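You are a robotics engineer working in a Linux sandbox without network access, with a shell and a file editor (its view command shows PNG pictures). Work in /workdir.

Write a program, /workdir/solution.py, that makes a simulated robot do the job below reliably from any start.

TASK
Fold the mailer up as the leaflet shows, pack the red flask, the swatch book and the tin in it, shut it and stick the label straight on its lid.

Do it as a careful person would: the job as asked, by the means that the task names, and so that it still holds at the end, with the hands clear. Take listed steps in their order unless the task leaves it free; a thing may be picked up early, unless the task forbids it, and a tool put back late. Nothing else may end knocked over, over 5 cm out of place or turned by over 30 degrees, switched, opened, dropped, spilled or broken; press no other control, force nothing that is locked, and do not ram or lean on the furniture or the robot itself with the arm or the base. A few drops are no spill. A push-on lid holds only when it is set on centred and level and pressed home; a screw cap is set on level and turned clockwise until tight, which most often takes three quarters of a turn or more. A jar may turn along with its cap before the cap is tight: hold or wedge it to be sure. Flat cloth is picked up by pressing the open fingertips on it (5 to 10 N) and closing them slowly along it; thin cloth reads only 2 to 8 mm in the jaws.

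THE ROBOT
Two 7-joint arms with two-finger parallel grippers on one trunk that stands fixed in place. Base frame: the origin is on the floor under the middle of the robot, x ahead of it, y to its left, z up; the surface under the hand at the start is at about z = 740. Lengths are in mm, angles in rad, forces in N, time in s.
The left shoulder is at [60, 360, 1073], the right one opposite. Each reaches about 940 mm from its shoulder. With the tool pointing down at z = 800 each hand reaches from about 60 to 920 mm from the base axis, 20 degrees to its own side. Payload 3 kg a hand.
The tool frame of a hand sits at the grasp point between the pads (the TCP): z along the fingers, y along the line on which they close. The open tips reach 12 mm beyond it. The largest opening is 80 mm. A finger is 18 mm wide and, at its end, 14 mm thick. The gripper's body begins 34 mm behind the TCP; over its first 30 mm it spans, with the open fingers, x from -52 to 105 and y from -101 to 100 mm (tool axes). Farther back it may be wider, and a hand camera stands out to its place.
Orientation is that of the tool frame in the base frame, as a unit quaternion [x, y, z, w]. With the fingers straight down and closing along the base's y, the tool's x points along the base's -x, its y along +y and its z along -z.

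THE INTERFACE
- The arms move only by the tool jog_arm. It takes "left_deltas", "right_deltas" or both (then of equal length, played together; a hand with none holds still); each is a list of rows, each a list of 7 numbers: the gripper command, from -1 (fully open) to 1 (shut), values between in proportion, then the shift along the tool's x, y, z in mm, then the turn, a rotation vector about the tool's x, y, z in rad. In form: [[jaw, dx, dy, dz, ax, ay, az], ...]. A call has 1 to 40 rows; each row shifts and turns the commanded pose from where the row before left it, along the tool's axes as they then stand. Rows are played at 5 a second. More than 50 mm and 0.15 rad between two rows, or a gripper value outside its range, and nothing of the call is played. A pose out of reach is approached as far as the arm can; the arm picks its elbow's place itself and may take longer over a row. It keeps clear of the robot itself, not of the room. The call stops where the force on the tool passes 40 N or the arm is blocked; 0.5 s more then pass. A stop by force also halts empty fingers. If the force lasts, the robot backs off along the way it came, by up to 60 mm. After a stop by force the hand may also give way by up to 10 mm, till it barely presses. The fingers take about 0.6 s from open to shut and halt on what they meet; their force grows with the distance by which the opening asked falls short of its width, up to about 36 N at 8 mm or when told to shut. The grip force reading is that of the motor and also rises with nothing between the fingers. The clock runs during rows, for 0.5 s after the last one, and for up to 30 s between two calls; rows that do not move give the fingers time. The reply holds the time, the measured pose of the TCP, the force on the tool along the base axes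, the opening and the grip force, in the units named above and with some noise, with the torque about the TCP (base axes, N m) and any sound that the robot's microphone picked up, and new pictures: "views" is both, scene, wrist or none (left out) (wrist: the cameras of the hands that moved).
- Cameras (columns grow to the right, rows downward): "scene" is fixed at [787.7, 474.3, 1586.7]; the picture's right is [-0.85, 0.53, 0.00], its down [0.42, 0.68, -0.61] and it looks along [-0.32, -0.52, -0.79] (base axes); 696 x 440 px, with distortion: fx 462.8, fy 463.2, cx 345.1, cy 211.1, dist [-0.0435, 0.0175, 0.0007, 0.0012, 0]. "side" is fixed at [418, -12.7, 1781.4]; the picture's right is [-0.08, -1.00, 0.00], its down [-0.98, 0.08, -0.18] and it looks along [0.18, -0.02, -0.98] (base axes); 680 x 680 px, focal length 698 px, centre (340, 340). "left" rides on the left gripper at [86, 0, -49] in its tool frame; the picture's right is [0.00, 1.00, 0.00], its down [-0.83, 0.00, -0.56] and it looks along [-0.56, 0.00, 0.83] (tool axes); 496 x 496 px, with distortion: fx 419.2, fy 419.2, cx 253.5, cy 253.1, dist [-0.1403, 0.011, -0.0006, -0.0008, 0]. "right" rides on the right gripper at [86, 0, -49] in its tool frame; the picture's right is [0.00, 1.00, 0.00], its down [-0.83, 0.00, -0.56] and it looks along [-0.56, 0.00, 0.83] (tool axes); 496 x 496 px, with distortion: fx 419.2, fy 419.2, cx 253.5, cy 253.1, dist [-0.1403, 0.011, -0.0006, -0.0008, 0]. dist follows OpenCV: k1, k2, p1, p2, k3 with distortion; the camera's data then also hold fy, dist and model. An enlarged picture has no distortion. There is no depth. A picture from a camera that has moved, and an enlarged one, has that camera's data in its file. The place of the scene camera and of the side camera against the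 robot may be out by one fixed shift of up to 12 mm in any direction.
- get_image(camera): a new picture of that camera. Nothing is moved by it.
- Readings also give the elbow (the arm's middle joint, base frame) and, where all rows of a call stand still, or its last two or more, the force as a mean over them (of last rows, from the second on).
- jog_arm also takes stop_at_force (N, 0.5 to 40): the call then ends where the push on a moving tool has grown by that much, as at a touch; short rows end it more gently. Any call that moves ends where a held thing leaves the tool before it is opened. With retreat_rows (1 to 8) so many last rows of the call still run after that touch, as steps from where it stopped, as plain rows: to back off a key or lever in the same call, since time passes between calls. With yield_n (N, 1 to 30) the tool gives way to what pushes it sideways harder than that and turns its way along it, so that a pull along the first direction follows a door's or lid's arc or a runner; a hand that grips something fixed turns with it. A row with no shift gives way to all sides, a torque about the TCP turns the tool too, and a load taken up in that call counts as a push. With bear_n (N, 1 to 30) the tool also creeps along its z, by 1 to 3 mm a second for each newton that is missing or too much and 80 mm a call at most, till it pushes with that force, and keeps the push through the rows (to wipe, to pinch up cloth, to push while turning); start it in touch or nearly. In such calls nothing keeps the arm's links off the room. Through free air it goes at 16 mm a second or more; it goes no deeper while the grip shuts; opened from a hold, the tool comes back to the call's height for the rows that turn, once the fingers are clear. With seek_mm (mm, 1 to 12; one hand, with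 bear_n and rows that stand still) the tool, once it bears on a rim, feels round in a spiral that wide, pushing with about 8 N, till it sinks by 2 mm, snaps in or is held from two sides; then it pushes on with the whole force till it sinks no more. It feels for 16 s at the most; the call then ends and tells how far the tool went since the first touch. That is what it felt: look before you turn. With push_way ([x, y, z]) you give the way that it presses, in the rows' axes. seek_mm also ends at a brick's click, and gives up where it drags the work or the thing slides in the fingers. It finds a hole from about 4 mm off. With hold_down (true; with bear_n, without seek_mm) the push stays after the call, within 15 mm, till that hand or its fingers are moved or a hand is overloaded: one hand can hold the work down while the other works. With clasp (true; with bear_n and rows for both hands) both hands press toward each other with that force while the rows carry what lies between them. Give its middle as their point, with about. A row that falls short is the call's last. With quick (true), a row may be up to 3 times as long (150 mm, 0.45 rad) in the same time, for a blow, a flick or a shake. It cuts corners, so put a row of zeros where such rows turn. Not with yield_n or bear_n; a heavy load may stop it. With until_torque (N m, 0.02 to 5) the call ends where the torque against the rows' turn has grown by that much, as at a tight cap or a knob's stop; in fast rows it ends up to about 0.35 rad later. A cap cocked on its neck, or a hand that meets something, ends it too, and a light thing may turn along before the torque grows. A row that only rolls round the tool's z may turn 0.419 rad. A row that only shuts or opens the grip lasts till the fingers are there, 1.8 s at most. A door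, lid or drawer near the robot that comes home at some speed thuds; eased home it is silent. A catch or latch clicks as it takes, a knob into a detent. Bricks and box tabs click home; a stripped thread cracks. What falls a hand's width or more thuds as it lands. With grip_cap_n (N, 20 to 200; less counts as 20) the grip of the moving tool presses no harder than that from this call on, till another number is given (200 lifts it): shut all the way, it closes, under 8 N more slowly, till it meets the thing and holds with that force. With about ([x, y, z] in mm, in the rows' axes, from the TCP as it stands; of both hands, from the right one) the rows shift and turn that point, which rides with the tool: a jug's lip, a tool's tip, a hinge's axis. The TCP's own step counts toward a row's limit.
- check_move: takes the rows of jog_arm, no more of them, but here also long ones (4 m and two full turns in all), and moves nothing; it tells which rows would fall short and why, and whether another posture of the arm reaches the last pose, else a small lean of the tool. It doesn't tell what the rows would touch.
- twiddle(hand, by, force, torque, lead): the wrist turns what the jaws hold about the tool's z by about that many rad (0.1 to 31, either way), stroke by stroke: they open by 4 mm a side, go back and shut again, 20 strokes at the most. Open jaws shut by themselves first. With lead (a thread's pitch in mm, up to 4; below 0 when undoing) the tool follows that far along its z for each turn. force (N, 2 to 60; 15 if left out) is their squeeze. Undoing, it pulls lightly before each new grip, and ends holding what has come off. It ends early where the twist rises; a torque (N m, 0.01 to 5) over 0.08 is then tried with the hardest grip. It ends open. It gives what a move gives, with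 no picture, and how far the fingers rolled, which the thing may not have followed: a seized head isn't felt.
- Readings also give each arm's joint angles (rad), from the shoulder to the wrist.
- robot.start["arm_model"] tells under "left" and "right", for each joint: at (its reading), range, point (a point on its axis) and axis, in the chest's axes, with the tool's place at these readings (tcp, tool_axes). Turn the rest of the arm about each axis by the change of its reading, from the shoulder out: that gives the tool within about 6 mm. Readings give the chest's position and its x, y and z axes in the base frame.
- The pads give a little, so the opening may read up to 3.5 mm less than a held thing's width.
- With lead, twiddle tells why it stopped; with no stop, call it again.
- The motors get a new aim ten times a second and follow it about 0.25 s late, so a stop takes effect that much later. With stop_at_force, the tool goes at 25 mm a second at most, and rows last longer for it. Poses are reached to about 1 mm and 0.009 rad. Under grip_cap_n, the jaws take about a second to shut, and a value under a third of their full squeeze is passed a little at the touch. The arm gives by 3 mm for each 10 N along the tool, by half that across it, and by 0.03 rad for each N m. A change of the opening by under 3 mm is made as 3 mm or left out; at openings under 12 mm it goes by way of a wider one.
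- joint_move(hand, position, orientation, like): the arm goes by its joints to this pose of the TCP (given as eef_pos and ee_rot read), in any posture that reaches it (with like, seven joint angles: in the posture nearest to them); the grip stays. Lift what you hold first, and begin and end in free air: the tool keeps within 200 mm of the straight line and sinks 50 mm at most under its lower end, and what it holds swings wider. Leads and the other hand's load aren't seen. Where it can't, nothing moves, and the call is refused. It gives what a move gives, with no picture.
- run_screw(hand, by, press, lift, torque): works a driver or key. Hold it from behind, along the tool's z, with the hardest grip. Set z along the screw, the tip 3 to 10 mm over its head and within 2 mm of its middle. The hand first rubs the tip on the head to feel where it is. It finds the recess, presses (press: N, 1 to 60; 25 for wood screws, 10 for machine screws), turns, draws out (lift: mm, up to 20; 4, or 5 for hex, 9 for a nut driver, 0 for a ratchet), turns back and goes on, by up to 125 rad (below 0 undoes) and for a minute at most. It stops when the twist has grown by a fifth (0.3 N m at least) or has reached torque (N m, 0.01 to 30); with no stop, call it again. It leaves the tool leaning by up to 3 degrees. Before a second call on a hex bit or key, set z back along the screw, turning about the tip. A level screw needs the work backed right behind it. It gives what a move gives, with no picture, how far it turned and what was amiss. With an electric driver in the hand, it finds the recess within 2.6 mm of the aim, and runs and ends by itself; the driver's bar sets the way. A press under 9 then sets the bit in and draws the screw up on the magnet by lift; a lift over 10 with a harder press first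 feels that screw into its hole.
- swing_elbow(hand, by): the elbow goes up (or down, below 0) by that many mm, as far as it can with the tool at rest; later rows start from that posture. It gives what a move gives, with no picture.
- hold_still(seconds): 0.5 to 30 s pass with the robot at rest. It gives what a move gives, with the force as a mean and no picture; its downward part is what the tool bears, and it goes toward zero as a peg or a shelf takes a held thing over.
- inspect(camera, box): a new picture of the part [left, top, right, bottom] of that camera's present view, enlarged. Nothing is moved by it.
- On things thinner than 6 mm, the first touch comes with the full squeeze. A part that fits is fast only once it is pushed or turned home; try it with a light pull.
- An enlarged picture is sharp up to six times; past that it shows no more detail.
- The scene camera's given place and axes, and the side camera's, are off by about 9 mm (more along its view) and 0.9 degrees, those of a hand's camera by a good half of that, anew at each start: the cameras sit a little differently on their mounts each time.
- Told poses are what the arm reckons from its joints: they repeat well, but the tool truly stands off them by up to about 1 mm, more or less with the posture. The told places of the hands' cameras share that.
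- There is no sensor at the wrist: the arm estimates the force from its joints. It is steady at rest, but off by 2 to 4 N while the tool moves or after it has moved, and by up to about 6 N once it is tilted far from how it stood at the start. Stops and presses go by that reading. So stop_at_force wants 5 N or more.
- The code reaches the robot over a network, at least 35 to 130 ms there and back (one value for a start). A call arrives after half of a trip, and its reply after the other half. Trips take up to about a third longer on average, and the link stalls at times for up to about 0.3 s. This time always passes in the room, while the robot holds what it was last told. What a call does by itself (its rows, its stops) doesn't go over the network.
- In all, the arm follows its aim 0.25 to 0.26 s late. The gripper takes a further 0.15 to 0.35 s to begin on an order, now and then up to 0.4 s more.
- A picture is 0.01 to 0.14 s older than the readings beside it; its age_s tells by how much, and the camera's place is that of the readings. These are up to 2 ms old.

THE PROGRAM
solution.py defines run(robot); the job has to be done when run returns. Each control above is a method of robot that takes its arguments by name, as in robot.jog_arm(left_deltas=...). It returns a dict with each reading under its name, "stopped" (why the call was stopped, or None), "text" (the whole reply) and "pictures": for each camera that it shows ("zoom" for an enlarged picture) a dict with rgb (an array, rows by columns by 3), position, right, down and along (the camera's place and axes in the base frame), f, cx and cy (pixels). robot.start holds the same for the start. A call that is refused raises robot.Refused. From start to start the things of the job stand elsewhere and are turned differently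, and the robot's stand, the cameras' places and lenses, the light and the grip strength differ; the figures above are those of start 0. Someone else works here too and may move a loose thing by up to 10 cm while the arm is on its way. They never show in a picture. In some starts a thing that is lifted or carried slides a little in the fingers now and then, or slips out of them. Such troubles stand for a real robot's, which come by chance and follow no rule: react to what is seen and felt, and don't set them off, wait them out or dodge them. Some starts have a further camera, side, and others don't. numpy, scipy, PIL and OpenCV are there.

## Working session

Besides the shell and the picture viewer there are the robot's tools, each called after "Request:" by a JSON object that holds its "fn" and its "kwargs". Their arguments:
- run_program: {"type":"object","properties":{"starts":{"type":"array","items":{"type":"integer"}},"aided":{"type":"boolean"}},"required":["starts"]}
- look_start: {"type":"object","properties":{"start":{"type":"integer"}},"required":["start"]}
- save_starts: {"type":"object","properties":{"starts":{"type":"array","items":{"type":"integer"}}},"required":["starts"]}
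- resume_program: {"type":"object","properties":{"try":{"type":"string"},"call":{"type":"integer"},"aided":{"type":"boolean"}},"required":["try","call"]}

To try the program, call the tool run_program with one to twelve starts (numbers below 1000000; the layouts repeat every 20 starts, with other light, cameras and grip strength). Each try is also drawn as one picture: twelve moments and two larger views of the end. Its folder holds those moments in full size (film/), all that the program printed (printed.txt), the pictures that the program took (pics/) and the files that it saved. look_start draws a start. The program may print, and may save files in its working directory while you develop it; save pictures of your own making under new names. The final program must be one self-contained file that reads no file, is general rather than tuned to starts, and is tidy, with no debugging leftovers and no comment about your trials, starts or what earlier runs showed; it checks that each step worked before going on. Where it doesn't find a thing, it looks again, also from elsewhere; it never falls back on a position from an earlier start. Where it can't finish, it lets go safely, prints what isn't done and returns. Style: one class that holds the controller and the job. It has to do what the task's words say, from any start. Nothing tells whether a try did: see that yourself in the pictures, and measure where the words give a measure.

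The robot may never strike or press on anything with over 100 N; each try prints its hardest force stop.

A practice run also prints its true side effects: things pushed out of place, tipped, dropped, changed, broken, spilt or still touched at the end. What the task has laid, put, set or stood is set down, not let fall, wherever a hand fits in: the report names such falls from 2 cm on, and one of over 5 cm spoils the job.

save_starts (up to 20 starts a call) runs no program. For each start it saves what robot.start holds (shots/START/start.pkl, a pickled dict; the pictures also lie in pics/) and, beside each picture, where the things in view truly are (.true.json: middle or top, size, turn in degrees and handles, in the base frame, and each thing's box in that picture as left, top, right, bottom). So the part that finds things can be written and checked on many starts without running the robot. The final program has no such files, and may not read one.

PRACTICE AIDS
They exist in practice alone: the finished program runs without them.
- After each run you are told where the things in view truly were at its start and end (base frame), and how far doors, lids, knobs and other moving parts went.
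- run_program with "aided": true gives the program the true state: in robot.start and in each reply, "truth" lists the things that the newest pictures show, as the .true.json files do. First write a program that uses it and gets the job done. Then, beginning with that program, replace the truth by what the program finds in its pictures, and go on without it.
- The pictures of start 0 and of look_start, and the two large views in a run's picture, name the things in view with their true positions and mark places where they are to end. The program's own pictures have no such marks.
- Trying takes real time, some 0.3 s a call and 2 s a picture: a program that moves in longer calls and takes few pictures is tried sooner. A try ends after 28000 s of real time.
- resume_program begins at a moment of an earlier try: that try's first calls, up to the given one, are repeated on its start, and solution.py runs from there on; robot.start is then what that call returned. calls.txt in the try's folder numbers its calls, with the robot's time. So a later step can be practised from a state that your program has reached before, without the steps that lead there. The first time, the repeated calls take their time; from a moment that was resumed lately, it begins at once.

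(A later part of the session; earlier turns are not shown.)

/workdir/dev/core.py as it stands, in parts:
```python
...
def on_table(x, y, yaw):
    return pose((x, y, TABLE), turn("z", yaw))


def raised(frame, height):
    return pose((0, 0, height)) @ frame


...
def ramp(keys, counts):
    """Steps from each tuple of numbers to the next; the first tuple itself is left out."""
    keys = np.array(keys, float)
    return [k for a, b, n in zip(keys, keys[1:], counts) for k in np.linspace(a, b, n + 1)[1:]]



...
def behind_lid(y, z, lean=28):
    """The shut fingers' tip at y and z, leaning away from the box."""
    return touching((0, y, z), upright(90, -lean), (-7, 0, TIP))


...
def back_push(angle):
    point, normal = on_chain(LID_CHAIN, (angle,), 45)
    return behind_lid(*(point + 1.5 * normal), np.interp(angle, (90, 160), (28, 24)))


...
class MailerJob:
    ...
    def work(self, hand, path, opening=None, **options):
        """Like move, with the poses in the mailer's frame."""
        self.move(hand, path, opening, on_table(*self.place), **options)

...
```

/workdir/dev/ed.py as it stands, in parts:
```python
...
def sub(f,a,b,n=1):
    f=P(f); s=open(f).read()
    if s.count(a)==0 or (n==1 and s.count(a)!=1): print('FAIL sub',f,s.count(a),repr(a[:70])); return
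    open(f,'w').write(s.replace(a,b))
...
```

```bash
cd /workdir; cat src/10_head.py src/15_const.py src/20_geom.py src/30_model.py
```

```text
"""Folds a roll-end mailer, packs three things in it, shuts it and labels it.

Lengths are in mm and angles in degrees.  The mailer's frame lies on the table under the middle
of its floor, with X to the right and Y toward the lid.
"""
import contextlib
import itertools
import re

import cv2
import numpy as np
from scipy import ndimage
from scipy.spatial import cKDTree
from scipy.spatial.distance import cdist
from scipy.spatial.transform import Rotation

HANDS = ("left", "right")
OTHER = {"left": "right", "right": "left"}
SIDE = {"left": -1, "right": 1}        # the side of the mailer, along its X, where a hand works
TABLE = 740.0
TRAVEL_HEIGHT = TABLE + 265            # fingertips pass over the open lid from here up
ROBOT_FRONT = 178                      # nearer to the robot than this, fingertips keep off the table's level
LOOK_LIMIT = 290                       # nearer to the robot than this, a raised hand meets its head
CRAMPED = 335                          # nearer to its shoulder than this, an arm can hardly hold its hand upright
STRETCHED = 0.5                        # rad at which the elbow joint counts as straight
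CAMERA_AT = (86, 0, -49)               # hand camera in the tool frame
CAMERA_TILT = 34.26                    # angle between its view and the fingers
CANVAS = 560                           # pixels across a picture once it is freed of distortion
CARD = 3.0                             # thickness of the mailer's card
CARD_HUE = 0.21                        # its excess of red over blue, as a share of both
TIP = 12                               # the fingertips reach this far beyond the tool's origin

# Joint angles of an arm with its hand held down before it, with the elbow from far out to far in.
ELBOWS = [(1.14, -1.09, -1.23, 2.38, -1.00, 1.44, 0.43), (0.50, -0.38, -0.79, 2.46, -0.32, 0.97, -0.07),
          (-0.51, -0.27, 0.19, 2.47, 0.06, 0.93, -0.37), (-1.45, -0.56, 1.07, 2.44, 0.56, 1.06, -0.75)]
# Rods (end, end, radius) that fill a hand, in the tool frame.
HAND_RODS = [((0, -72, -62), (0, 72, -62), 31), ((88, 0, -62), (30, 0, -90), 20),
             ((0, -65, -125), (0, 65, -125), 26), ((0, 0, 0), (0, 0, -40), 14)]


def box_outline(x0, x1, y0, y1):
    return [(x0, y0), (x1, y0), (x1, y1), (x0, y1)]


# The mailer's panels: parent, a point of the crease, the way out from the crease, and the outline.
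PANELS = {
    "floor": (None, (0, 0), (0, 1), box_outline(-93.25, 93.25, -56.5, 56.5)),
    "front": ("floor", (0, -56.5), (0, -1), box_outline(-90.5, 90.5, -111.5, -56.5)),
    "back": ("floor", (0, 56.5), (0, 1), box_outline(-90.5, 90.5, 56.5, 111.5)),
    "lid": ("back", (0, 111.5), (0, 1), box_outline(-82.5, 82.5, 111.5, 221)),
    "tuck": ("lid", (0, 221), (0, 1), [(-77.5, 221), (77.5, 221), (77.5, 251), (72.2, 263.7),
                                       (59.5, 269.5), (-59.5, 269.5), (-72.2, 263.7), (-77.5, 251)]),
}
EAR = [(90.5, 59), (142.5, 59), (142.5, 93), (118, 107.6), (90.5, 109.5)]
WING = [(82.5, 114), (95, 118), (108, 127.5), (121, 147), (128, 162), (128, 199), (82.5, 214)]
for _hand, _s in SIDE.items():
    for _name, _parent, _x, _flip, _outline in (
            ("wing", "lid", 82.5, 1, WING), ("front ear", "front", 90.5, -1, EAR),
            ("back ear", "back", 90.5, 1, EAR), ("wall", "floor", 93.25, 1, box_outline(93.25, 148.3, -58, 58)),
            ("top", _hand + " wall", 148.3, 1, box_outline(148.3, 155.2, -54, 54)),
            ("lining", _hand + " top", 155.2, 1, [(155.2, -54), (208.5, -50.5), (208.5, 50.5), (155.2, 54)])):
        PANELS[f"{_hand} {_name}"] = (_parent, (_s * _x, 0), (_s, 0),
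                                      [(_s * x, _flip * y) for x, y in _outline])


def vec(*values):
    return np.array(values, float)


def sin(degrees):
    return np.sin(np.radians(degrees))


def cos(degrees):
    return np.cos(np.radians(degrees))


def wrap(degrees):
    return (degrees + 180) % 360 - 180


def heading(v):
    return np.degrees(np.arctan2(v[1], v[0]))


def spin(rotvec):
    return cv2.Rodrigues(np.asarray(rotvec, float))[0]


def rotvec(matrix):
    return Rotation.from_matrix(matrix).as_rotvec()


def turn(axis, degrees):
    return spin(np.radians(degrees) * np.eye(3)["xyz".index(axis)])


def pose(point=(0, 0, 0), rotation=np.eye(3)):
    matrix = np.eye(4)
    matrix[:3, :3], matrix[:3, 3] = rotation, point
    return matrix


def on_table(x, y, yaw):
    return pose((x, y, TABLE), turn("z", yaw))


def raised(frame, height):
    return pose((0, 0, height)) @ frame


def apply(frame, points):
    return np.asarray(points, float) @ frame[:3, :3].T + frame[:3, 3]


def upright(yaw, lean=0):
    """The tool pointing down with its camera toward yaw; a lean above 0 raises the camera."""
    return turn("z", yaw) @ turn("x", 180) @ turn("y", lean)


def viewpoint(target, yaw, slant, distance):
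    """The tool pose whose camera looks at target from the side yaw, slant off the vertical."""
    rotation = upright(yaw, CAMERA_TILT - slant)
    ahead = vec(*CAMERA_AT) + distance * vec(-sin(CAMERA_TILT), 0, cos(CAMERA_TILT))
    return pose(np.asarray(target) - rotation @ ahead, rotation)


def between(start, end, part):
    swing = rotvec(start[:3, :3].T @ end[:3, :3])
    return pose(start[:3, 3] + part * (end[:3, 3] - start[:3, 3]),
                start[:3, :3] @ spin(part * swing))


def ramp(keys, counts):
    """Steps from each tuple of numbers to the next; the first tuple itself is left out."""
    keys = np.array(keys, float)
    return [k for a, b, n in zip(keys, keys[1:], counts) for k in np.linspace(a, b, n + 1)[1:]]



def apart(start, end):
    """How far two poses are apart, in mm and in rad."""
    return np.linalg.norm(end[:3, 3] - start[:3, 3]), np.linalg.norm(rotvec(start[:3, :3].T @ end[:3, :3]))


def posed(frame, path):
    """A path of steps, each a pose or a pair of a pose and an opening, brought out of a frame."""
    path = path if isinstance(path, list) else [path]
    return [(frame @ step[0], step[1]) if isinstance(step, tuple) else frame @ step for step in path]


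def only_pose(step):
    return step[0] if isinstance(step, tuple) else step


def over(tool):
    """The pose raised to the travel height."""
    return raised(tool, max(0, TRAVEL_HEIGHT - tool[2, 3]))

def panel_frames(angles):
    """Where each panel is moved to, in the mailer's frame, by the creases' angles."""
    frames = {"floor": np.eye(4)}
    for name in CREASES:
        parent, (x, y), (dx, dy), _ = PANELS[name]
        rotation, hinge = spin(np.radians(angles[name]) * vec(dy, -dx, 0)), vec(x, y, CARD / 2)
        frames[name] = frames[parent] @ pose(hinge - rotation @ hinge, rotation)
    return np.array(list(frames.values()))


def sample_panels():
    """The panels' corners and points along their edges: rows of panel, point and edge direction."""
    corners, edges = [], []
    for index, (_, _, _, outline) in enumerate(PANELS.values()):
        ring = np.array(outline, float)
        for a, b in zip(ring, np.roll(ring, -1, axis=0)):
            length = np.linalg.norm(b - a)
            count = int(length / 5) + 1
            for z in (0, CARD):
                corners.append((index, *a, z))
                edges += [(index, *(a + (b - a) * (k + 0.5) / count), z, *(b - a) / length, 0)
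                          for k in range(count)]
    return np.array(corners), np.array(edges)


CREASES = list(PANELS)[1:]
CORNERS, EDGES = sample_panels()


def placed(samples, place, angles, along=0):
    """Samples of the panels in the base frame, moved by along in their edges' direction."""
    frames = (on_table(*place) @ panel_frames(angles))[samples[:, 0].astype(int)]
    points = samples[:, 1:4] + along * samples[:, -3:]
    return np.einsum("nij,nj->ni", frames[:, :3, :3], points) + frames[:, :3, 3]


def project(camera, points):
    """Pixels of points for a camera given as (pose, focal length)."""
    frame, focal = camera
    local = (np.asarray(points, float) - frame[:3, 3]) @ frame[:3, :3]
    return CANVAS / 2 + focal * local[..., :2] / np.maximum(local[..., 2:], 15)


def fill_hull(mask, pixels, scale=1):
    corners = np.round(16 * ((pixels + 0.5) * scale - 0.5)).astype(np.int32)
    cv2.fillConvexPoly(mask, cv2.convexHull(corners), 1, cv2.LINE_8, 4)


def silhouette(camera, place, angles, scale):
    pixels = project(camera, placed(CORNERS, place, angles))
    mask = np.zeros((int(CANVAS * scale),) * 2, np.uint8)
    for part in np.split(pixels, np.flatnonzero(np.diff(CORNERS[:, 0])) + 1):
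        fill_hull(mask, part, scale)
    return mask


def pick_pixels(image, pixels, outside=0, how=cv2.INTER_LINEAR):
    pixels = np.asarray(pixels, np.float32)
    return cv2.remap(image, pixels[..., 0], pixels[..., 1], how, borderValue=outside)


def seen_from_above(image, camera, frame, half_x, half_y, step, outside=0):
    """The picture laid on the plane of frame: rows along its x, columns along its y."""
    x, y = np.meshgrid(np.arange(-half_x, half_x + step / 2, step),
                       np.arange(-half_y, half_y + step / 2, step), indexing="ij")
    return pick_pixels(image, project(camera, apply(frame, np.dstack([x, y, 0 * x]))), outside)
```

```bash
cd /workdir; cat dev/mk; awk 'length>120{print FILENAME": "FNR": "length}' src/*.py; python -m pyflakes dev/core.py 2>&1 | head; python -m pycodestyle --max-line-length=120 dev/core.py 2>&1 | head -30
cat > tmp/unused.py <<'E'
import ast,re,collections
src=open('/workdir/dev/core.py').read()
t=ast.parse(src)
names=collections.Counter(re.findall(r'[A-Za-z_]\w*',src))
for n in ast.walk(t):
    if isinstance(n,(ast.FunctionDef,ast.ClassDef)) and names[n.name]<2: print('unused def',n.name)
    if isinstance(n,ast.FunctionDef):
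        used=collections.Counter()
        stored=set()
        for m in ast.walk(n):
            if isinstance(m,ast.Name):
                if isinstance(m.ctx,ast.Load): used[m.id]+=1
                else: stored.add(m.id)
        for a in n.args.args+n.args.kwonlyargs:
            if a.arg!='self' and not used[a.arg]: print('unused arg',n.name,a.arg)
        for s in stored:
            if not used[s] and not s.startswith('_'): print('unused local',n.name,s)
for n in t.body:
    if isinstance(n,ast.Assign):
        for x in ast.walk(n):
            if isinstance(x,ast.Name) and isinstance(x.ctx,ast.Store) and names[x.id]<2: print('unused const',x.id)
attrs=collections.defaultdict(lambda:[0,0])
for n in ast.walk(t):
    if isinstance(n,ast.Attribute) and isinstance(n.value,ast.Name) and n.value.id=='self':
        attrs[n.attr][isinstance(n.ctx,ast.Load)]+=1
print([a for a,(s,l) in attrs.items() if not l])
print([n.name for n in ast.walk(t) if isinstance(n,ast.ClassDef)])
E
python tmp/unused.py; grep -n '#' dev/core.py | wc -l; grep -n -i -E 'trial|start [0-9]|run [0-9]|earlier|debug|todo|open\(|pickle|imwrite|truth' dev/core.py
```

```text
#!/bin/bash
cat /workdir/src/*.py > /workdir/dev/core.py
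src/35_things.py: 28: 126
src/80_fold.py: 149: 123
src/80_fold.py: 161: 123
src/85_close.py: 92: 121
python3.13: No module named pyflakes
python3.13: No module named pycodestyle
unused def __init__
[]
['MailerJob']
51
340:    """So many pairs of a cost and a place: the cheapest first, and none like an earlier one."""
```

```bash
cd /workdir; cat src/45_poses.py; cat src/90_job.py
```

```text
# ---------------------------------------------------------------------- poses in the mailer's frame

LID_CHAIN = ((56.5, 1.5), (55, 109.5, 48))             # back wall, lid and tuck, seen along X
SIDE_CHAIN = ((93.2, 1.5), (55, 7, 53))                # outer wall, its top and lining, seen along Y
LATCHED = {"wall": 90, "top": 86, "lining": 94, "front ear": 90, "back ear": 90}    # angles of a finished side
OPEN_LID = pose((0, 57.3, 56.5), turn("x", -13))       # the lid at rest on the finished walls


def on_chain(chain, angles, distance):
    """The point that far along a chain of panels, and the normal of the outer face there."""
    point, slope = vec(*chain[0]), 0
    for length, angle in zip(chain[1], angles):
        slope += angle
        point = point + min(length, distance) * vec(cos(slope), sin(slope))
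        distance -= length
        if distance <= 1e-6:
            break
    return point, vec(sin(slope), -cos(slope))


def toward(side):
    """The yaw of the mailer's X on that side."""
    return 90 - 90 * side


def touching(point, rotation, part):
    """The pose that brings a part of the tool to a point."""
    return pose(np.asarray(point, float) - rotation @ np.asarray(part, float), rotation)


def floor_press(x, y, z, yaw, lean):
    return pose((x, y, z), upright(yaw, -lean))


def front_finger(x, rotation, y, z):
    """The open hand with the lowest outer corner of its rear finger at x, y and z."""
    tip = touching((x, y, z), rotation, (0, 54 * np.sign(rotation[1, 1]), TIP))
    return raised(tip, 9 * abs(rotation[2, 0]))


def tuck_edge(side, back, lid, tuck, squeeze):
    """The shut fingers' side against the free edge of the tuck."""
    (y, z), normal = on_chain(LID_CHAIN, (back, lid, tuck), 212.5)
    return pose((0, y + 1.5 * normal[0] + 14 - squeeze, z - 1.5 + TIP), upright(toward(side)))


def behind_lid(y, z, lean=28):
    """The shut fingers' tip at y and z, leaning away from the box."""
    return touching((0, y, z), upright(90, -lean), (-7, 0, TIP))


def lid_swing(angle, radius=None):
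    """The shut fingers under the tuck, at an angle round the foot of the back wall."""
    radius = radius or np.interp(angle, (6, 25, 60, 90, 105), (210, 209, 206, 200, 198))
    return behind_lid(56.5 + radius * cos(angle) - 18 * sin(20), 1.5 + radius * sin(angle) - 18 * cos(20), 20)


def back_push(angle):
    point, normal = on_chain(LID_CHAIN, (angle,), 45)
    return behind_lid(*(point + 1.5 * normal), np.interp(angle, (90, 160), (28, 24)))


def back_hold(y, z):
    return floor_press(0, y, z, -90, 24)


def wall_grip(side, y, z, x=55):
    """Astride the front wall, leaning out to that side."""
    return pose((side * x, y, z), turn("x", 2.5) @ upright(toward(side), -18))


def tipped(side, angle):
    """How the box moves as it is tipped onto that side."""
    hinge = vec(side * 93, 0, 1.5)
    return raised(touching(hinge, turn("y", side * angle), hinge), min(2.5, angle / 2))


def inner_finger(side, point, opening, forward=0, outward=0):
    """The camera to the front, and the tip of the finger that is nearer the middle at a point."""
    rotation = turn("y", side * outward) @ upright(-90, -forward)
    return touching(vec(side, 1, 1) * point, rotation, (0, side * (opening / 2 + 7), TIP)), opening


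def ear_push(side, end, wall, angle, gap=0, radius=None):
    """A fingertip on the outside of the ear at the front (end -1) or back (end 1) wall."""
    radius = radius or np.interp(angle, (0, 25, 45, 70), (52, 48, 42, 37) if end > 0 else (42, 42, 41, 37))
    forward, outward = (30, np.interp(angle, (10, 70), (12, 0))) if end > 0 else (0, 0)
    off = 1.5 + gap + 9 * abs(cos(angle)) + 12 * sin(angle) + forward / 3 * max(0, cos(angle))
    point = (vec(90.5, end * (56.5 + 42 * cos(wall)), 29) + radius * vec(cos(angle), -end * sin(angle), 0)
             + off * vec(sin(angle), end * cos(angle), 0))
    return inner_finger(side, point, 80, forward, outward)


def flap_edge(side, wall, squeeze, outward):
    """The shut fingers' side against the free edge of a straight side flap."""
    point, normal = on_chain(SIDE_CHAIN, (wall, 0, 0), 115)
    x, z = (point + 1.5 * normal + (10 - squeeze) * vec(cos(outward), -sin(outward))
            - 18 * vec(sin(outward), cos(outward)))
    return inner_finger(side, (x, 0, z), 0, 0, outward)


def flap_face(side, wall, top, lining, along, opening):
    """The inner fingertip on the outer face of the lining."""
    point, normal = on_chain(SIDE_CHAIN, (wall, top, lining), 62 + along)
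    x, z = point + 1.5 * normal + 7 * vec(cos(22), -sin(22))
    return inner_finger(side, (x, 0, z), opening, 0, 22)


def flap_pinch(side, x, z, opening, outward):
    """The jaws over the rolled side, with the outer pad's tip at x and z."""
    x, z = vec(x, z) - (opening + 7) * vec(cos(outward), -sin(outward))
    return inner_finger(side, (x, 0, z), opening, 0, outward)


def astride(side, z):
    return pose((side * 89.2, 0, z), upright(-90))


def level(side, point, tilt, part=(-9, 0, TIP)):
    """The hand coming from that side, tilted from the vertical, with its camera up."""
    return touching(point, upright(toward(-side), tilt), part)


def tuck_grip(side, bend=0, above=0, x=5):
    return OPEN_LID @ pose((0, 0, 109.5), turn("x", bend)) @ pose((side * x, 0, 25 + above), upright(toward(side), -8))


def wing_push(side, angle, opening=40, gap=0, radius=36, tilt=75, height=68):
    """The front fingertip on the outside of a wing of the open lid."""
    x, y = (vec(82.5, 0) + radius * vec(cos(angle), -sin(angle))
            + (1.5 + gap + 7 * abs(cos(angle))) * vec(sin(angle), cos(angle)))
    return OPEN_LID @ level(side, (side * x, y + 7 + opening / 2, height), tilt, (9, 0, TIP)), opening


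def tuck_push(angle, gap=0):
    """The front fingertip on the outside of the tuck."""
    point, normal = on_chain(LID_CHAIN, (90, -13, angle), 201.5)
    y, z = point + (1.5 + gap + 7 * abs(normal[0])) * normal
    return pose((-5, y + 37, z + TIP), upright(0)), 60


def lid_push(lid, along, opening, gap=0):
    """The rear fingertip on the outside of the lid."""
    point, normal = on_chain(LID_CHAIN, (90, lid), 55 + along)
    y, z = point + 1.5 * normal
    return pose((0, y + gap - opening / 2, z + TIP), upright(0)), opening


def lid_straddle(lid, tuck, opening):
    """The rear fingertip on the lid and the front one on the tuck."""
    crease, normal = on_chain(LID_CHAIN, (90, lid, tuck), 164.501)
    tips = [lid_push(lid, along, opening) for along in np.arange(20, 105, 0.25)]
    return min(tips, key=lambda t: abs((t[0][1:3, 3] - (opening / 2, TIP) - crease) @ normal - 1.5))


def in_box(x, z, y=-12):
    return pose((x, y, z), upright(-90))


def label_grip(slant, y, z, pitch, opening):
    """Coming at a slant, above 0 from the right, with the label's free end at y and z on the lower pad.

    The frame is the label's, at its free end; the pads slope by pitch.
    """
    side = np.sign(slant)
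    rotation = turn("x", -pitch) @ turn("z", slant) @ np.array([[-side, 0, 0], [0, 0, 1], [0, side, 0]])
    normal, down = vec(0, sin(pitch), cos(pitch)), vec(0, cos(pitch), -sin(pitch))
    point = vec(0, y, z) + normal * opening / 2 + down * (15 - TIP * cos(slant) - 9 * sin(abs(slant)))
    return pose(point, rotation), opening


def label_hands(slant):
    """The hand that grips the label at a slant, and the one that presses it on."""
    return HANDS[::-1] if slant > 0 else HANDS


def label_x(slant):
    """Where the label goes: as in the leaflet, or farther out where the hand needs the room."""
    return 37 if slant > 55 else 22


def label_lay(slant, y, z, pitch, opening=0):
    """The same grip over the lid of the shut box."""
    return posed(pose((label_x(slant), -42, 56.3)), label_grip(slant, y, z, pitch, opening))[0]


def label_press(slant, x, y, z, tilt=None):
    """The other hand's fingertips, x to their own side of the label's middle, and clear of the first hand."""
    side = -np.sign(slant)
    return level(side, (label_x(slant) + side * x, y, z), tilt or (52 if slant > 40 else 60))


def box_rest(x, z):
    """The left hand's fingers lying on the left side of the box."""
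    return level(-1, (-x, 0, z), 82)


# The main poses that a hand goes through in a piece of work; its posture is chosen by them.

def back_paths(side):
    return ([back_hold(-25, 100), back_hold(-36, 17)],
            [raised(tuck_edge(side, 0, 0, 0, -12), 60), tuck_edge(side, 0, 0, 0, 0), lid_swing(6, 222),
             *map(lid_swing, (35, 70, 88, 102, 70, 40)), behind_lid(240, 30), behind_lid(136, 10),
             back_push(100), back_push(155)])


def ear_start(side, end, wall):
    return ear_push(side, end, wall, 0, gap=6, radius=66 if end > 0 else 42)[0]


def ear_path(side, end):
    return [raised(ear_start(side, end, 80), 50)] + [ear_push(side, end, 80, angle) for angle in (0, 40, 90, 140)]


def tipping_path(side):
    return [tipped(side, angle) @ wall_grip(-side, -57.7, 36) for angle in (0, 30, 62, 30, 0)]


def side_path(side):
    return [inner_finger(side, (235, 0, 130), 0), flap_edge(side, 22, -14, 15), flap_edge(side, 70, 3, 22),
            flap_pinch(side, 102, 46, 56, 22), flap_pinch(side, 97, 27, 28, -8), astride(side, 25)]


def wing_path(side):
    return [wing_push(side, 0, gap=15, radius=110, tilt=45, height=110), wing_push(side, 0, gap=15, radius=70),
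            wing_push(side, 80), wing_push(side, 161, 14.4)]


def tuck_path(side):
    return [tuck_grip(side, above=55), *[tuck_grip(side, 72), tuck_push(122)] * (side > 0), tuck_grip(side)]


def shutting_paths():
    return ([box_rest(130, 90), box_rest(91, 58)],
            [raised(lid_push(-13, 99, 80, 12)[0], 70), lid_push(0, 99, 80), lid_push(48, 95, 56), lid_push(90, 62, 56)])


def peeling_path(slant):
    grips = [label_grip(slant, y, z, 40, 30) for y, z in ((-30, 90), (-25, -3), (4, 13))]
    return [(touching((0, 38, 0), grips[0][0][:3, :3], (-55, -65 * np.sign(slant), 145)), 30), *grips]


def label_paths(slant):
    return ([label_lay(slant, *key) for key in ((21, 110, 40), (21, 52, 40), (-80, 120, 40), (12.5, 22, 60))],
            [label_press(slant, 102, 20, 130), label_press(slant, 16, 20, 58)])

    # ------------------------------------------------------------------ the job

    def attempt(self, step, *arguments):
        """Runs a step; where it goes wrong, clears the hands and has it start over from what it sees."""
        troubled, self.troubled = self.troubled, False
        for tries_left in reversed(range(self.tries)):
            try:
                step(*arguments)
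                break
            except (RuntimeError, self.robot.Refused) as trouble:
                self.report(trouble)
                self.withdraw()
                self.troubled = True
                if not tries_left:
                    raise
        self.troubled = troubled

    @staticmethod
    def report(trouble):
        print("Trouble:", trouble)

    def steps(self):
        return [("finding the things", self.survey), ("the front wall", self.fold_front),
                ("the back wall", self.fold_back), ("the left ears", self.fold_left_ears),
                ("the right side", self.fold_side, "right"), ("the left side", self.fold_side, "left"),
                ("placing the box", self.place_box), ("the right wing", self.fold_right_wing),
                ("the left wing and the tuck", self.fold_left_wing_and_tuck),
                *(("packing the " + name, self.pack, name) for name in ITEMS),
                ("shutting the lid", self.shut), ("the label", self.stick_label)]

    def run(self):
        steps = self.steps()
        with contextlib.suppress(RuntimeError, self.robot.Refused):
            while steps:
                self.attempt(*steps[0][1:])
                steps.pop(0)
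        self.withdraw()
        if steps:
            print("Not done:", ", ".join(name for name, *_ in steps))
        else:
            print("The mailer is folded, packed, shut and labelled.")


def run(robot):
    MailerJob(robot).run()
```

```bash
cd /workdir; sed -n 24,30p src/35_things.py; echo ----; sed -n 145,163p src/80_fold.py; echo ----; sed -n 88,94p src/85_close.py; echo; python - <<'E'
import re
L=open('/workdir/dev/core.py').read().split('\n')
# blank-line audit
for i,l in enumerate(L):
    if re.match(r'(def |class )',l) or l.startswith('# ---'):
        k=i-1
        while L[k].startswith(('#','@')): k-=1
        n=0
        while L[k]=='': n+=1;k-=1
        if n!=2: print('top',i+1,n,l[:50])
    if re.match(r'    def ',l):
        k=i-1
        while L[k].strip().startswith(('#','@')): k-=1
        n=0
        while L[k]=='': n+=1;k-=1
        if n!=1: print('meth',i+1,n,l[:50])
    if l!=l.rstrip(): print('trail',i+1)
    if i>2 and l==L[i-1]==L[i-2]=='': print('3 blank',i+1)
E
grep -n '#' dev/core.py | cut -c1-150
```

```text
LOOKS = {
    "red flask": (warmth, 13, [(31, -55, 55, 0), (22, -46, 27, 1), (8, 27, 46, 1), (10, -36, 20, 0.6)]),
    "swatch book": (whiteness, 16, [(25, -53, 53, 0), (16, -44, 44, 1), (5, -37, 37, 0.2)]),
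    "tin": (blueness, 17, [(33, -33, 33, 0), (24, -24, 24, 1), (12, -12, 12, 0.4)]),
    "label": (whiteness, 75, [(42, -50, 54, 0), (42, -7, 54, -0.6), (28, -38, 38, 1), (21, -32, -5, 0.2), (21, -5, 30, 0.5)]),
}

----
        self.work(holder, back_hold(-36, 23), mm=12)
        self.work(holder, back_hold(-36, 9.5), mm=2, wait=1)
        if self.angles["back"] + self.angles["lid"] < 10:
            shift = self.find_edge(lifter, tuck_edge(side, 0, 0, 0, 0), -1)
            keys = ramp([(0, 0, 0, 1.3), (4, 4, 1.4, 1.3), (7, 8, 3, 1.8), (7, 38, 5, 1.3), (3, 16, 2, 1.3)], (6, 3, 8, 4))
            path = [shift @ tuck_edge(side, *key) for key in keys]
            self.work(lifter, path[:17], wait=2)
            self.work(lifter, path[17:] + [raised(tuck_edge(side, 0, 0, 0, -12), 43)])
        if self.angles["back"] < 25:
            self.work(lifter, [behind_lid(290, 36, 20), lid_swing(6, 222), lid_swing(6, 214),
                               *map(lid_swing, (8, 10, 13, 16, 20, 25, *range(30, 103, 6)))], wait=2)
            self.work(lifter, [lid_swing(a, 198) for a in range(96, 40, -8)] + [behind_lid(240, 110, 20)])
        self.work(lifter, behind_lid(240, 30))
        self.work(lifter, [behind_lid(y, z) for y, z in ((190, 12), (136, 10), (115, 27), (88, 41), (68, 46))], mm=15)
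        self.work(lifter, [back_push(a) for a in np.linspace(85, 155, 18)], wait=2)
        self.dwell(12)
        self.work(lifter, [back_push(a) for a in range(140, 79, -10)] + [behind_lid(150, 46), behind_lid(220, 60)], wait=2)
        self.work(holder, back_hold(-36, 30), mm=4)
        self.work(holder, [back_hold(-15, 32), back_hold(-20, 70), back_hold(-60, 120)])
----
        self.work("left", box_rest(91, 52), mm=1.5, wait=2)
        if self.angles["lid"] < 72:
            self.swing_lid()
        front = lid_push(90, 90, 56)[0]
        self.work("right", [raised(np.linalg.inv(on_table(*self.place)) @ self.aim["right"], 20), raised(front, 32)], 56)
        sunk = self.feel("right", front, (0, 0, -1), range(-30, 10, 3), 8)
        self.dwell(5)

3 blank 140
top 141 3 def apart(start, end):
top 160 1 def panel_frames(angles):
3 blank 228
top 229 3 def warmth(rgb):
meth 319 0     def middles(low, high):
top 563 1 def back_paths(side):
19:SIDE = {"left": -1, "right": 1}        # the side of the mailer, along its X, where a hand works
21:TRAVEL_HEIGHT = TABLE + 265            # fingertips pass over the open lid from here up
22:ROBOT_FRONT = 178                      # nearer to the robot than this, fingertips keep off the table's level
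23:LOOK_LIMIT = 290                       # nearer to the robot than this, a raised hand meets its head
24:CRAMPED = 335                          # nearer to its shoulder than this, an arm can hardly hold its hand upright
25:STRETCHED = 0.5                        # rad at which the elbow joint counts as straight
26:CAMERA_AT = (86, 0, -49)               # hand camera in the tool frame
27:CAMERA_TILT = 34.26                    # angle between its view and the fingers
28:CANVAS = 560                           # pixels across a picture once it is freed of distortion
29:CARD = 3.0                             # thickness of the mailer's card
30:CARD_HUE = 0.21                        # its excess of red over blue, as a share of both
31:TIP = 12                               # the fingertips reach this far beyond the tool's origin
33:# Joint angles of an arm with its hand held down before it, with the elbow from far out to far in.
36:# Rods (end, end, radius) that fill a hand, in the tool frame.
45:# The mailer's panels: parent, a point of the crease, the way out from the crease, and the outline.
243:FOUND, CONFIRMED = 0.66, 0.54          # the least likeness of a thing that is searched for, and of one that is expected
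244:ITEMS = {"red flask": (22, 46), "swatch book": (16, 44), "tin": (24, 24)}    # half width and length
246:PLACE_IN_BOX = {"red flask": (-31, 26.5), "swatch book": (37, 26.5), "tin": (4.5, 34)}    # X and height of the tool
248:# How a thing looks from above: its colour, the height of its outline, and patches of that colour
249:# (half width, from and to along its length, level), the first of them being its surroundings.
286:# The map of the table.
290:WORK_PLACE = vec(550, 20, -90)         # where both arms reach all of the box best
292:# Zones that the mailer or the hands take up: X from and to, Y from and to, and the lowest height.
364:# ---------------------------------------------------------------------- poses in the mailer's frame
366:LID_CHAIN = ((56.5, 1.5), (55, 109.5, 48))             # back wall, lid and tuck, seen along X
367:SIDE_CHAIN = ((93.2, 1.5), (55, 7, 53))                # outer wall, its top and lining, seen along Y
368:LATCHED = {"wall": 90, "top": 86, "lining": 94, "front ear": 90, "back ear": 90}    # angles of a finished side
369:OPEN_LID = pose((0, 57.3, 56.5), turn("x", -13))       # the lid at rest on the finished walls
561:# The main poses that a hand goes through in a piece of work; its posture is chosen by them.
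614:    tries = 4                                            # how often a step is tried
622:        self.mount = {h: np.zeros(6) for h in HANDS}     # how each camera sits off its told place
623:        self.place = np.zeros(3)                         # x, y and yaw of the mailer
625:        self.tint = {}                                   # the table's colour in each camera
626:        self.things = {}                                 # x, y and yaw of what lies on the table
627:        self.slant, self.has_label = 50, False           # the grip on the label, and whether it is held
628:        self.last_hand, self.holder = "left", None       # the hand that moved last, and that holds the mailer
630:        self.edge, self.room = None, None                # the table's front edge and its free room
632:    # ------------------------------------------------------------------ a model of the arms
762:    # ------------------------------------------------------------------ moving
943:    # ------------------------------------------------------------------ seeing the mailer
1131:    # ------------------------------------------------------------------ seeing the other things
1218:    # ------------------------------------------------------------------ planning
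1299:    # ------------------------------------------------------------------ handling the items
1493:    # ------------------------------------------------------------------ front and back wall
1516:        if height < -2.5:                                # the card reaches over the table's edge
1661:    # ------------------------------------------------------------------ ears and sides
1668:        if self.troubled:                                # with whichever hand reaches it
1789:    # ------------------------------------------------------------------ wings, tuck and lid
1890:    # ------------------------------------------------------------------ the label
1921:            with contextlib.suppress(RuntimeError):      # the jolt of the jaws as they meet may stop the call
2008:    # ------------------------------------------------------------------ the job
```

```bash
cd /workdir; cp -r src tmp/src_117; cp solution.py tmp/solution_117.py; cat > tmp/tidy1.py <<'E'
import sys; sys.path.insert(0,'/workdir/dev')
from ed import *
sub('35','''    "label": (whiteness, 75, [(42, -50, 54, 0), (42, -7, 54, -0.6), (28, -38, 38, 1), (21, -32, -5, 0.2), (21, -5, 30, 0.5)]),
''','''    "label": (whiteness, 75, [(42, -50, 54, 0), (42, -7, 54, -0.6), (28, -38, 38, 1), (21, -32, -5, 0.2),
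                              (21, -5, 30, 0.5)]),
''')
sub('80','''            keys = ramp([(0, 0, 0, 1.3), (4, 4, 1.4, 1.3), (7, 8, 3, 1.8), (7, 38, 5, 1.3), (3, 16, 2, 1.3)], (6, 3, 8, 4))
''','''            keys = ramp([(0, 0, 0, 1.3), (4, 4, 1.4, 1.3), (7, 8, 3, 1.8), (7, 38, 5, 1.3), (3, 16, 2, 1.3)],
                        (6, 3, 8, 4))
''')
sub('80','''        self.work(lifter, [back_push(a) for a in range(140, 79, -10)] + [behind_lid(150, 46), behind_lid(220, 60)], wait=2)
''','''        self.work(lifter, [*map(back_push, range(140, 79, -10)), behind_lid(150, 46), behind_lid(220, 60)], wait=2)
''')
sub('85','''        self.work("right", [raised(np.linalg.inv(on_table(*self.place)) @ self.aim["right"], 20), raised(front, 32)], 56)
''','''        here = np.linalg.inv(on_table(*self.place)) @ self.aim["right"]
        self.work("right", [raised(here, 20), raised(front, 32)], 56)
''')
sub('20','''[1:]]



def apart''','''[1:]]


def apart''')
sub('45','''its posture is chosen by them.

def back_paths''','''its posture is chosen by them.


def back_paths''')
E
python tmp/tidy1.py; sed -i '1i\\' src/30_model.py; sed -i '1d' src/35_things.py; dev/mk; sed -n 155,163p dev/core.py; sed -n 220,232p dev/core.py; awk 'length>120{print FILENAME": "FNR": "length}' src/*.py; cat src/50_motion.py
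```

```text
def over(tool):
    """The pose raised to the travel height."""
    return raised(tool, max(0, TRAVEL_HEIGHT - tool[2, 3]))


def panel_frames(angles):
    """Where each panel is moved to, in the mailer's frame, by the creases' angles."""
    frames = {"floor": np.eye(4)}
    for name in CREASES:

def seen_from_above(image, camera, frame, half_x, half_y, step, outside=0):
    """The picture laid on the plane of frame: rows along its x, columns along its y."""
    x, y = np.meshgrid(np.arange(-half_x, half_x + step / 2, step),
                       np.arange(-half_y, half_y + step / 2, step), indexing="ij")
    return pick_pixels(image, project(camera, apply(frame, np.dstack([x, y, 0 * x]))), outside)


def warmth(rgb):
    red, _, blue = cv2.split(rgb)
    return np.clip((red - blue) / (red + blue + 0.1) / 0.3 - 0.9, 0, 1)




class MailerJob:
    """The controller of both arms and the job itself."""

    tries = 4                                            # how often a step is tried

    def __init__(self, robot):
        self.robot = robot
        self.state = dict(robot.start)
        self.aim = {h: self.measured(h) for h in HANDS}
        self.jaws = {h: self.state[h + "_opening"] for h in HANDS}
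        self.arms = {h: self.build_arm(h) for h in HANDS}
        self.mount = {h: np.zeros(6) for h in HANDS}     # how each camera sits off its told place
        self.place = np.zeros(3)                         # x, y and yaw of the mailer
        self.angles = dict.fromkeys(CREASES, 0.0)
        self.tint = {}                                   # the table's colour in each camera
        self.things = {}                                 # x, y and yaw of what lies on the table
        self.slant, self.has_label = 50, False           # the grip on the label, and whether it is held
        self.last_hand, self.holder = "left", None       # the hand that moved last, and that holds the mailer
        self.clicked, self.troubled = False, False
        self.edge, self.room = None, None                # the table's front edge and its free room

    # ------------------------------------------------------------------ a model of the arms

    def measured(self, hand):
        return pose(self.state[hand + "_eef_pos"],
                    Rotation.from_quat(self.state[hand + "_ee_rot"]).as_matrix())

    def posture(self, hand):
        """The arm's joint angles, as a list of one posture."""
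        return np.array([self.state[hand + "_joint angles"]], float)

    def build_arm(self, hand):
        """The joints of an arm, and balls that fill its links."""
        model, chest = self.robot.start["arm_model"][hand], vec(*self.state["chest position"])
        points, axes = np.array(model["point"]) + chest, np.array(model["axis"], float)
        axes /= np.linalg.norm(axes, axis=1)[:, None]
        twists, ranges = np.zeros((7, 1, 4, 4)), np.array(model["range"], float)
        twists[:, 0, :3, :3], twists[:, 0, :3, 3] = np.cross(np.eye(3), axes[:, None]), np.cross(points, axes)
        ranges[3, 0] = STRETCHED
        tool = pose(np.array(model["tcp"]) + chest, spin(rotvec(np.array(model["tool_axes"]).T)))
        inward, forward, up = SIDE[hand] * axes[5], SIDE[hand] * axes[4], -tool[:3, 2]
        wrist, flange = points[4], points[6]
        rods = [(0, points[0], points[0] - (0, 0, 330), 75), (2, points[0], points[2], 62),
                (3, points[3] - 45 * axes[3], points[3] + 45 * axes[3], 60),
                (4, wrist - 384 * forward, wrist - 230 * forward, 56),
                (4, wrist - 220 * forward + 30 * inward, wrist + 80 * inward, 50),
                (5, wrist, flange + 107 * up, 50), (5, flange + 112 * up, flange + 20 * up, 46)]
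        rods += [(6, apply(tool, a), apply(tool, b), radius) for a, b, radius in HAND_RODS]
        balls = np.array([(link, *middle, radius) for link, a, b, radius in rods for middle in
                          np.linspace(a, b, int(np.linalg.norm(b - a) / 25) + 2)])
        return {"rest": np.array(model["at"]), "ranges": ranges, "points": points, "axes": axes, "twists": twists,
                "tool": tool, "links": balls[:, 0].astype(int), "middles": balls[:, 1:4], "radii": balls[:, 4]}

    def links(self, hand, postures):
        """For each posture: how far each link is moved from where the arm's model has it."""
        angles, twists = (postures - self.arms[hand]["rest"]).T[..., None, None], self.arms[hand]["twists"]
        steps = np.eye(4) + np.sin(angles) * twists + (1 - np.cos(angles)) * (twists @ twists)
        return np.stack(list(itertools.accumulate(steps, np.matmul)), axis=1)

    def balls(self, hand, postures):
        """For each posture: the middles of the balls that fill the arm."""
        frames = self.links(hand, postures)[:, self.arms[hand]["links"], :3]
        return np.einsum("knij,nj->kni", frames[..., :3], self.arms[hand]["middles"]) + frames[..., 3]

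    def follow(self, hand, goal, postures):
        """The postures after the least move that takes the tool to a nearby pose, and which get there."""
        arm = self.arms[hand]
        for _ in range(12):
            frames = self.links(hand, postures)
            tools = frames[:, -1] @ arm["tool"]
            errors = np.hstack([(goal[:3, 3] - tools[:, :3, 3]) / 300,
                                rotvec(goal[:3, :3] @ tools[:, :3, :3].swapaxes(1, 2))])
            there = np.abs(errors).max(axis=1) < 0.01
            if there.all():
                break
            axes, points = (np.einsum("knij,nj->kni", frames[..., :3, :3], arm[k]) for k in ("axes", "points"))
            slopes = np.dstack([np.cross(axes, tools[:, None, :3, 3] - frames[..., :3, 3] - points) / 300, axes])
            steps = slopes @ np.linalg.solve(slopes.swapaxes(1, 2) @ slopes + 1e-4 * np.eye(6), errors[..., None])
            postures = postures + steps[..., 0] * 0.2 / np.abs(steps).max(axis=1).clip(0.2)
        return postures, there

    def leeway(self, hand, postures):
        """For each posture: how far the joints are from their ends and the links from what is below; 1 is ample."""
        arm, links = self.arms[hand], self.arms[hand]["links"] % 6 > 0
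        spare = np.minimum(postures - arm["ranges"][:, 0], arm["ranges"][:, 1] - postures).min(axis=1)
        x, y, z = np.moveaxis(self.balls(hand, postures)[:, links] - (0, 0, TABLE), 2, 0)
        if "label" in self.things:
            z = np.minimum(z, np.hypot(z - footprint("label")[-1], gaps_to("label", self.things["label"], x, y)))
        return np.minimum((spare - 0.03) / 0.32, ((z - arm["radii"][links]).min(axis=1) - 8) / 30)

    def arm_gap(self, hand, postures, others):
        """For each posture and each of the other arm: how far they are apart; hands may come nearer."""
        mine, theirs = self.balls(hand, postures), self.balls(OTHER[hand], others)
        radii = self.arms[hand]["radii"] - 18 * (self.arms[hand]["links"] > 4)
        gaps = cdist(mine.reshape(-1, 3), theirs.reshape(-1, 3)).reshape(*mine.shape[:2], *theirs.shape[:2])
        return (gaps - radii[:, None, None] - radii).min(axis=(1, 3))

    def postures_for(self, hand, tool):
        """Postures that reach a pose, with the elbow in many places."""
        postures, low = np.array(ramp(ELBOWS, (7, 7, 7))), self.arms[hand]["ranges"][6, 0]
        for goal in self.route(hand, self.parked(hand), tool)[1::2] + [tool]:
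            postures, _ = self.follow(hand, goal, postures)
        postures[:, 6] = low + (postures[:, 6] - low) % (2 * np.pi)
        return postures

    def rehearse(self, hand, path, others):
        """Postures over the start of a path and at its end, and their strain beside each of the other arm's."""
        def strain(share):
            return np.where(share > 0, 200 * (1 - share).clip(0) ** 2, np.inf)

        path = [only_pose(step) for step in path]
        top = over(path[0])
        starts = postures = self.postures_for(hand, top)
        leeway, gap = np.ones(len(starts)), np.full((len(starts), len(others)), np.inf)
        for goal in [top, between(top, path[0], 0.35), between(top, path[0], 0.7), *path]:
            postures, there = self.follow(hand, goal, postures)
            leeway = np.minimum(leeway, there * self.leeway(hand, postures))
            starts, postures, gap, leeway = (values[leeway > 0] for values in (starts, postures, gap, leeway))
            if not len(starts):
                break
            gap = np.minimum(gap, self.arm_gap(hand, postures, others))
        return starts, postures, strain(leeway)[:, None] + strain((gap - 10) / 50)

    def plan(self, hand, path, then=(), frame=np.eye(4)):
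        """The least strain of a path, and the postures to begin it in, the best first.

        then lists paths that the other hand takes while this one stays at the end of its own.
        """
        starts, ends, strains = self.rehearse(hand, posed(frame, path), self.posture(OTHER[hand]))
        strains = strains[:, 0] + 2 * np.abs(starts - self.posture(hand)).max(axis=1) + 3 * np.abs(starts[:, 2])
        for later in then:
            if np.isfinite(strains).any():
                strains += self.rehearse(OTHER[hand], posed(frame, later), ends)[2].min(axis=0, initial=np.inf)
        return strains.min(initial=np.inf), starts[np.argsort(strains)[:np.isfinite(strains).sum()]]

    def choose(self, options, failure):
        """The best choice among options (cost, works, choice), a work being what plan takes.

        After trouble, the next best get a chance.
        """
        best, choice = np.inf, None
        for cost, works, option in sorted(options, key=lambda option: option[0]):
            cost += self.troubled * np.random.uniform(0, 40)
            for done, work in enumerate(works):
                cost += self.plan(*work)[0] if cost + 6 * (len(works) - done) < best else np.inf
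            if cost < best:
                best, choice = cost, option
        if choice is None:
            raise RuntimeError(failure)
        return choice

    # ------------------------------------------------------------------ moving

    def call(self, control, **arguments):
        reply = getattr(self.robot, control)(**arguments)
        self.state.update(reply)
        self.clicked |= any("heard" in line and "click" in line for line in reply.get("text", "").splitlines())
        return reply

    def cut(self, hand, path, mm, rad):
        """Cuts a path into steps (pose, opening) that are mm and rad apart at the most."""
        steps = [(self.aim[hand], self.jaws[hand])]
        for goal in path:
            start, before = steps[-1]
            goal, opening = goal if isinstance(goal, tuple) else (goal, before)
            count = int(max(np.divide(apart(start, goal), (mm, rad))) - 1e-6) + 1
            steps += [(between(start, goal, part), before + part * (opening - before))
                      for part in np.arange(1, count + 1) / count]
        return steps[1:]

    def rows(self, hand, steps):
        rows, start = [], self.aim[hand]
        for goal, opening in steps:
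            step, start = np.linalg.inv(start) @ goal, goal
            rows.append([float(v) for v in (np.clip(1 - opening / 40, -1, 1), *step[:3, 3], *rotvec(step[:3, :3]))])
        return rows

    def move(self, hand, path=None, opening=None, frame=np.eye(4), mm=40, rad=0.14, wait=0, loaded=False):
        """Moves a hand to a step or along a path of them; the jaws go to opening as it sets off.

        It goes on past a few poses that are out of reach and, unless the hand is loaded, where card
        slides out of the fingers.  Any other stop raises RuntimeError.
        """
        path = [self.aim[hand]] if path is None else posed(frame, path)
        self.jaws[hand], self.last_hand = self.jaws[hand] if opening is None else opening, hand
        steps, other, hitches = self.cut(hand, path, mm, rad), OTHER[hand], 0
        steps += steps[-1:] * wait
        while steps:
            reply = self.call("jog_arm", **{hand + "_deltas": self.rows(hand, steps[:40])})
            stopped, row = reply["stopped"], re.search(r"(?:stopped in|the arm can:) row (\d+)", reply["text"])
            done = min(int(row[1]) if row else 40, len(steps))
            (self.aim[hand], self.jaws[hand]), steps = steps[done - 1], steps[done - bool(stopped):]
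            if not (stopped or row):
                continue
            self.aim[hand], hitches = self.measured(hand), hitches + 1
            if stopped:
                held, self.aim[other] = self.aim[other], self.measured(other)
                if loaded or "left the tool" not in stopped:
                    raise RuntimeError(stopped)
                if self.distance(other, held) > 2:
                    self.move(other, held, mm=2)
            if hitches > 4:
                raise RuntimeError("a path is out of reach")
            steps = self.cut(hand, steps, mm + 0.01, rad + 0.001)
        if self.distance(hand, path[-1]) > 20:
            self.aim[hand] = self.measured(hand)
            raise RuntimeError("a pose is out of reach")

    def is_in_reach(self, hand, tool):
        reply = self.robot.check_move(**{hand + "_deltas": self.rows(hand, [(tool, self.jaws[hand])])})
        return "no clear posture" not in reply["text"]

    def distance(self, hand, step):
        return apart(self.measured(hand), only_pose(step))[0]

    def work(self, hand, path, opening=None, **options):
        """Like move, with the poses in the mailer's frame."""
        self.move(hand, path, opening, on_table(*self.place), **options)

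    def grip(self, hand, opening):
        """Opens or shuts the jaws; returns how far apart they end."""
        self.move(hand, opening=opening, wait=4)
        return self.state[hand + "_opening"]

    def dwell(self, seconds):
        """Keeps a crease bent, so that it springs back less."""
        self.call("hold_still", seconds=seconds)

    def route(self, hand, start, goal):
        """A way from pose to pose that turns the wrist the way its last joint allows."""
        def tilt_and_yaw(frame):
            fingers = frame[:3, 2]
            axis = np.cross((0, 0, -1), fingers)
            tilt = axis / (np.linalg.norm(axis) + 1e-9) * np.arccos(np.clip(-fingers[2], -1, 1))
            stop = heading(frame[:3, 3] - self.arms[hand]["points"][0]) + 45 * SIDE[hand]
            return np.r_[frame[:3, 3], tilt, stop + (heading(spin(-tilt) @ frame[:3, 0]) - stop) % 360]

        a, b = tilt_and_yaw(start), tilt_and_yaw(goal)
        count = int(np.linalg.norm((b - a) / vec(120, 120, 120, 0.4, 0.4, 0.4, 24))) + 1
        return [pose(k[:3], spin(k[3:6]) @ upright(k[6])) for k in np.linspace(a, b, count + 1)[1:]]

    def rise(self, hand):
        """Raises a hand to the travel height; where the arm is too cramped for that, with the hand set upright."""
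        tool = self.aim[hand]
        for goal, slack in ((tool, 1), (pose(tool[:3, 3], upright(heading(tool[:3, 0]))), 40)):
            if self.aim[hand][2, 3] < TRAVEL_HEIGHT - slack:
                with contextlib.suppress(RuntimeError):
                    self.move(hand, over(goal), mm=48)
        if self.aim[hand][2, 3] < TRAVEL_HEIGHT - 40:
            raise RuntimeError("the hand can't be raised")

    def swing(self, hand, goal, postures):
        """Takes a hand to a pose by its joints, in one of the first of these postures; tells whether it could."""
        for like in postures[:6:2] if len(postures) > 4 else postures:
            with contextlib.suppress(self.robot.Refused):
                reply = self.call("joint_move", hand=hand, position=goal[:3, 3].tolist(), like=like.tolist(),
                                  orientation=Rotation.from_matrix(goal[:3, :3]).as_quat().tolist())
                self.aim[hand], self.last_hand = goal, hand
                if reply["stopped"]:
                    self.aim = {h: self.measured(h) for h in HANDS}
                    raise RuntimeError(reply["stopped"])
                return True
        return False

    def stopovers(self, hand, posture):
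        """Yields at each place from which to swing into a posture: here, halfway there, parked, halfway again."""
        yield
        for halve in (True, False, True) if len(posture) else ():
            middle = (self.posture(hand) + posture) / 2
            stop = over(self.links(hand, middle)[0, -1] @ self.arms[hand]["tool"]) if halve else self.parked(hand)
            if self.swing(hand, stop, middle if halve else self.plan(hand, [stop])[1]):
                yield

    def travel(self, hand, path, opening=None, then=(), frame=np.eye(4)):
        """Goes up, across in the posture that suits a path best, and down to that path's first step."""
        postures, first = self.plan(hand, path, then, frame)[1], posed(frame, path)[0]
        postures = postures if len(postures) else self.plan(hand, [first])[1]
        first, opening = first if isinstance(first, tuple) else (first, opening)
        self.rise(hand)
        if not any(self.swing(hand, over(first), postures) for _ in self.stopovers(hand, postures[:1])):
            self.move(hand, self.route(hand, self.aim[hand], over(first)), mm=48)
        if first[2, 3] < TRAVEL_HEIGHT or opening not in (None, self.jaws[hand]):
            self.move(hand, first, opening, mm=48)

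    def go(self, hand, path, opening=None, then=()):
        """Like travel, with the poses in the mailer's frame."""
        self.travel(hand, path, opening, then, on_table(*self.place))

    def feel(self, hand, start, way, distances, give=1.9):
        """How far a hand goes from a pose along a way, both in the mailer's frame, until it is held back by give.

        It stops at each of the distances; where nothing holds it back, the answer is infinite.
        """
        direction, lags = turn("z", self.place[2]) @ way, []
        for distance in distances:
            self.work(hand, pose(distance * vec(*way)) @ start, mm=3, wait=1)
            lags.append((self.aim[hand] - self.measured(hand))[:3, 3] @ direction)
            if lags[-1] - lags[0] > give:
                return distance - (lags[-1] - lags[0])
        return np.inf

    def last_first(self, hands):
        """These hands with the one that moved last first, as it is the one that can always get out."""
        return sorted(hands, key=lambda hand: hand != self.last_hand)

    def park(self, *hands):
        for hand in self.last_first(hands):
            if self.distance(hand, self.parked(hand)) > 20:
                self.travel(hand, self.parked(hand))

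    @staticmethod
    def parked(hand):
        return pose((480, -500 * SIDE[hand], TABLE + 290), upright(180))

    def withdraw(self):
        """Lets go and brings both hands clear."""
        hands, self.holder = self.last_first(HANDS), None
        for hand in hands:
            if self.measured(hand)[2, 3] < TRAVEL_HEIGHT - 60:
                with contextlib.suppress(RuntimeError):
                    if self.state[hand + "_opening"] > 1.5:
                        self.grip(hand, min(80, self.state[hand + "_opening"] + 14))
                with contextlib.suppress(RuntimeError):
                    self.move(hand, self.aim[hand] @ pose((0, 0, -30)), mm=5)
        for hand in hands * 3:
            try:
                self.park(hand)
            except RuntimeError:
                away = (self.measured(hand) - self.measured(OTHER[hand]))[:3, 3] * (1, 1, 0)
                with contextlib.suppress(RuntimeError):
                    self.move(hand, pose(40 * away / (np.linalg.norm(away) + 1)) @ self.aim[hand], mm=10)
```

```bash
cd /workdir; cp dev/core.py solution.py; python -c "import solution; print('ok')"
```

```text
ok
```

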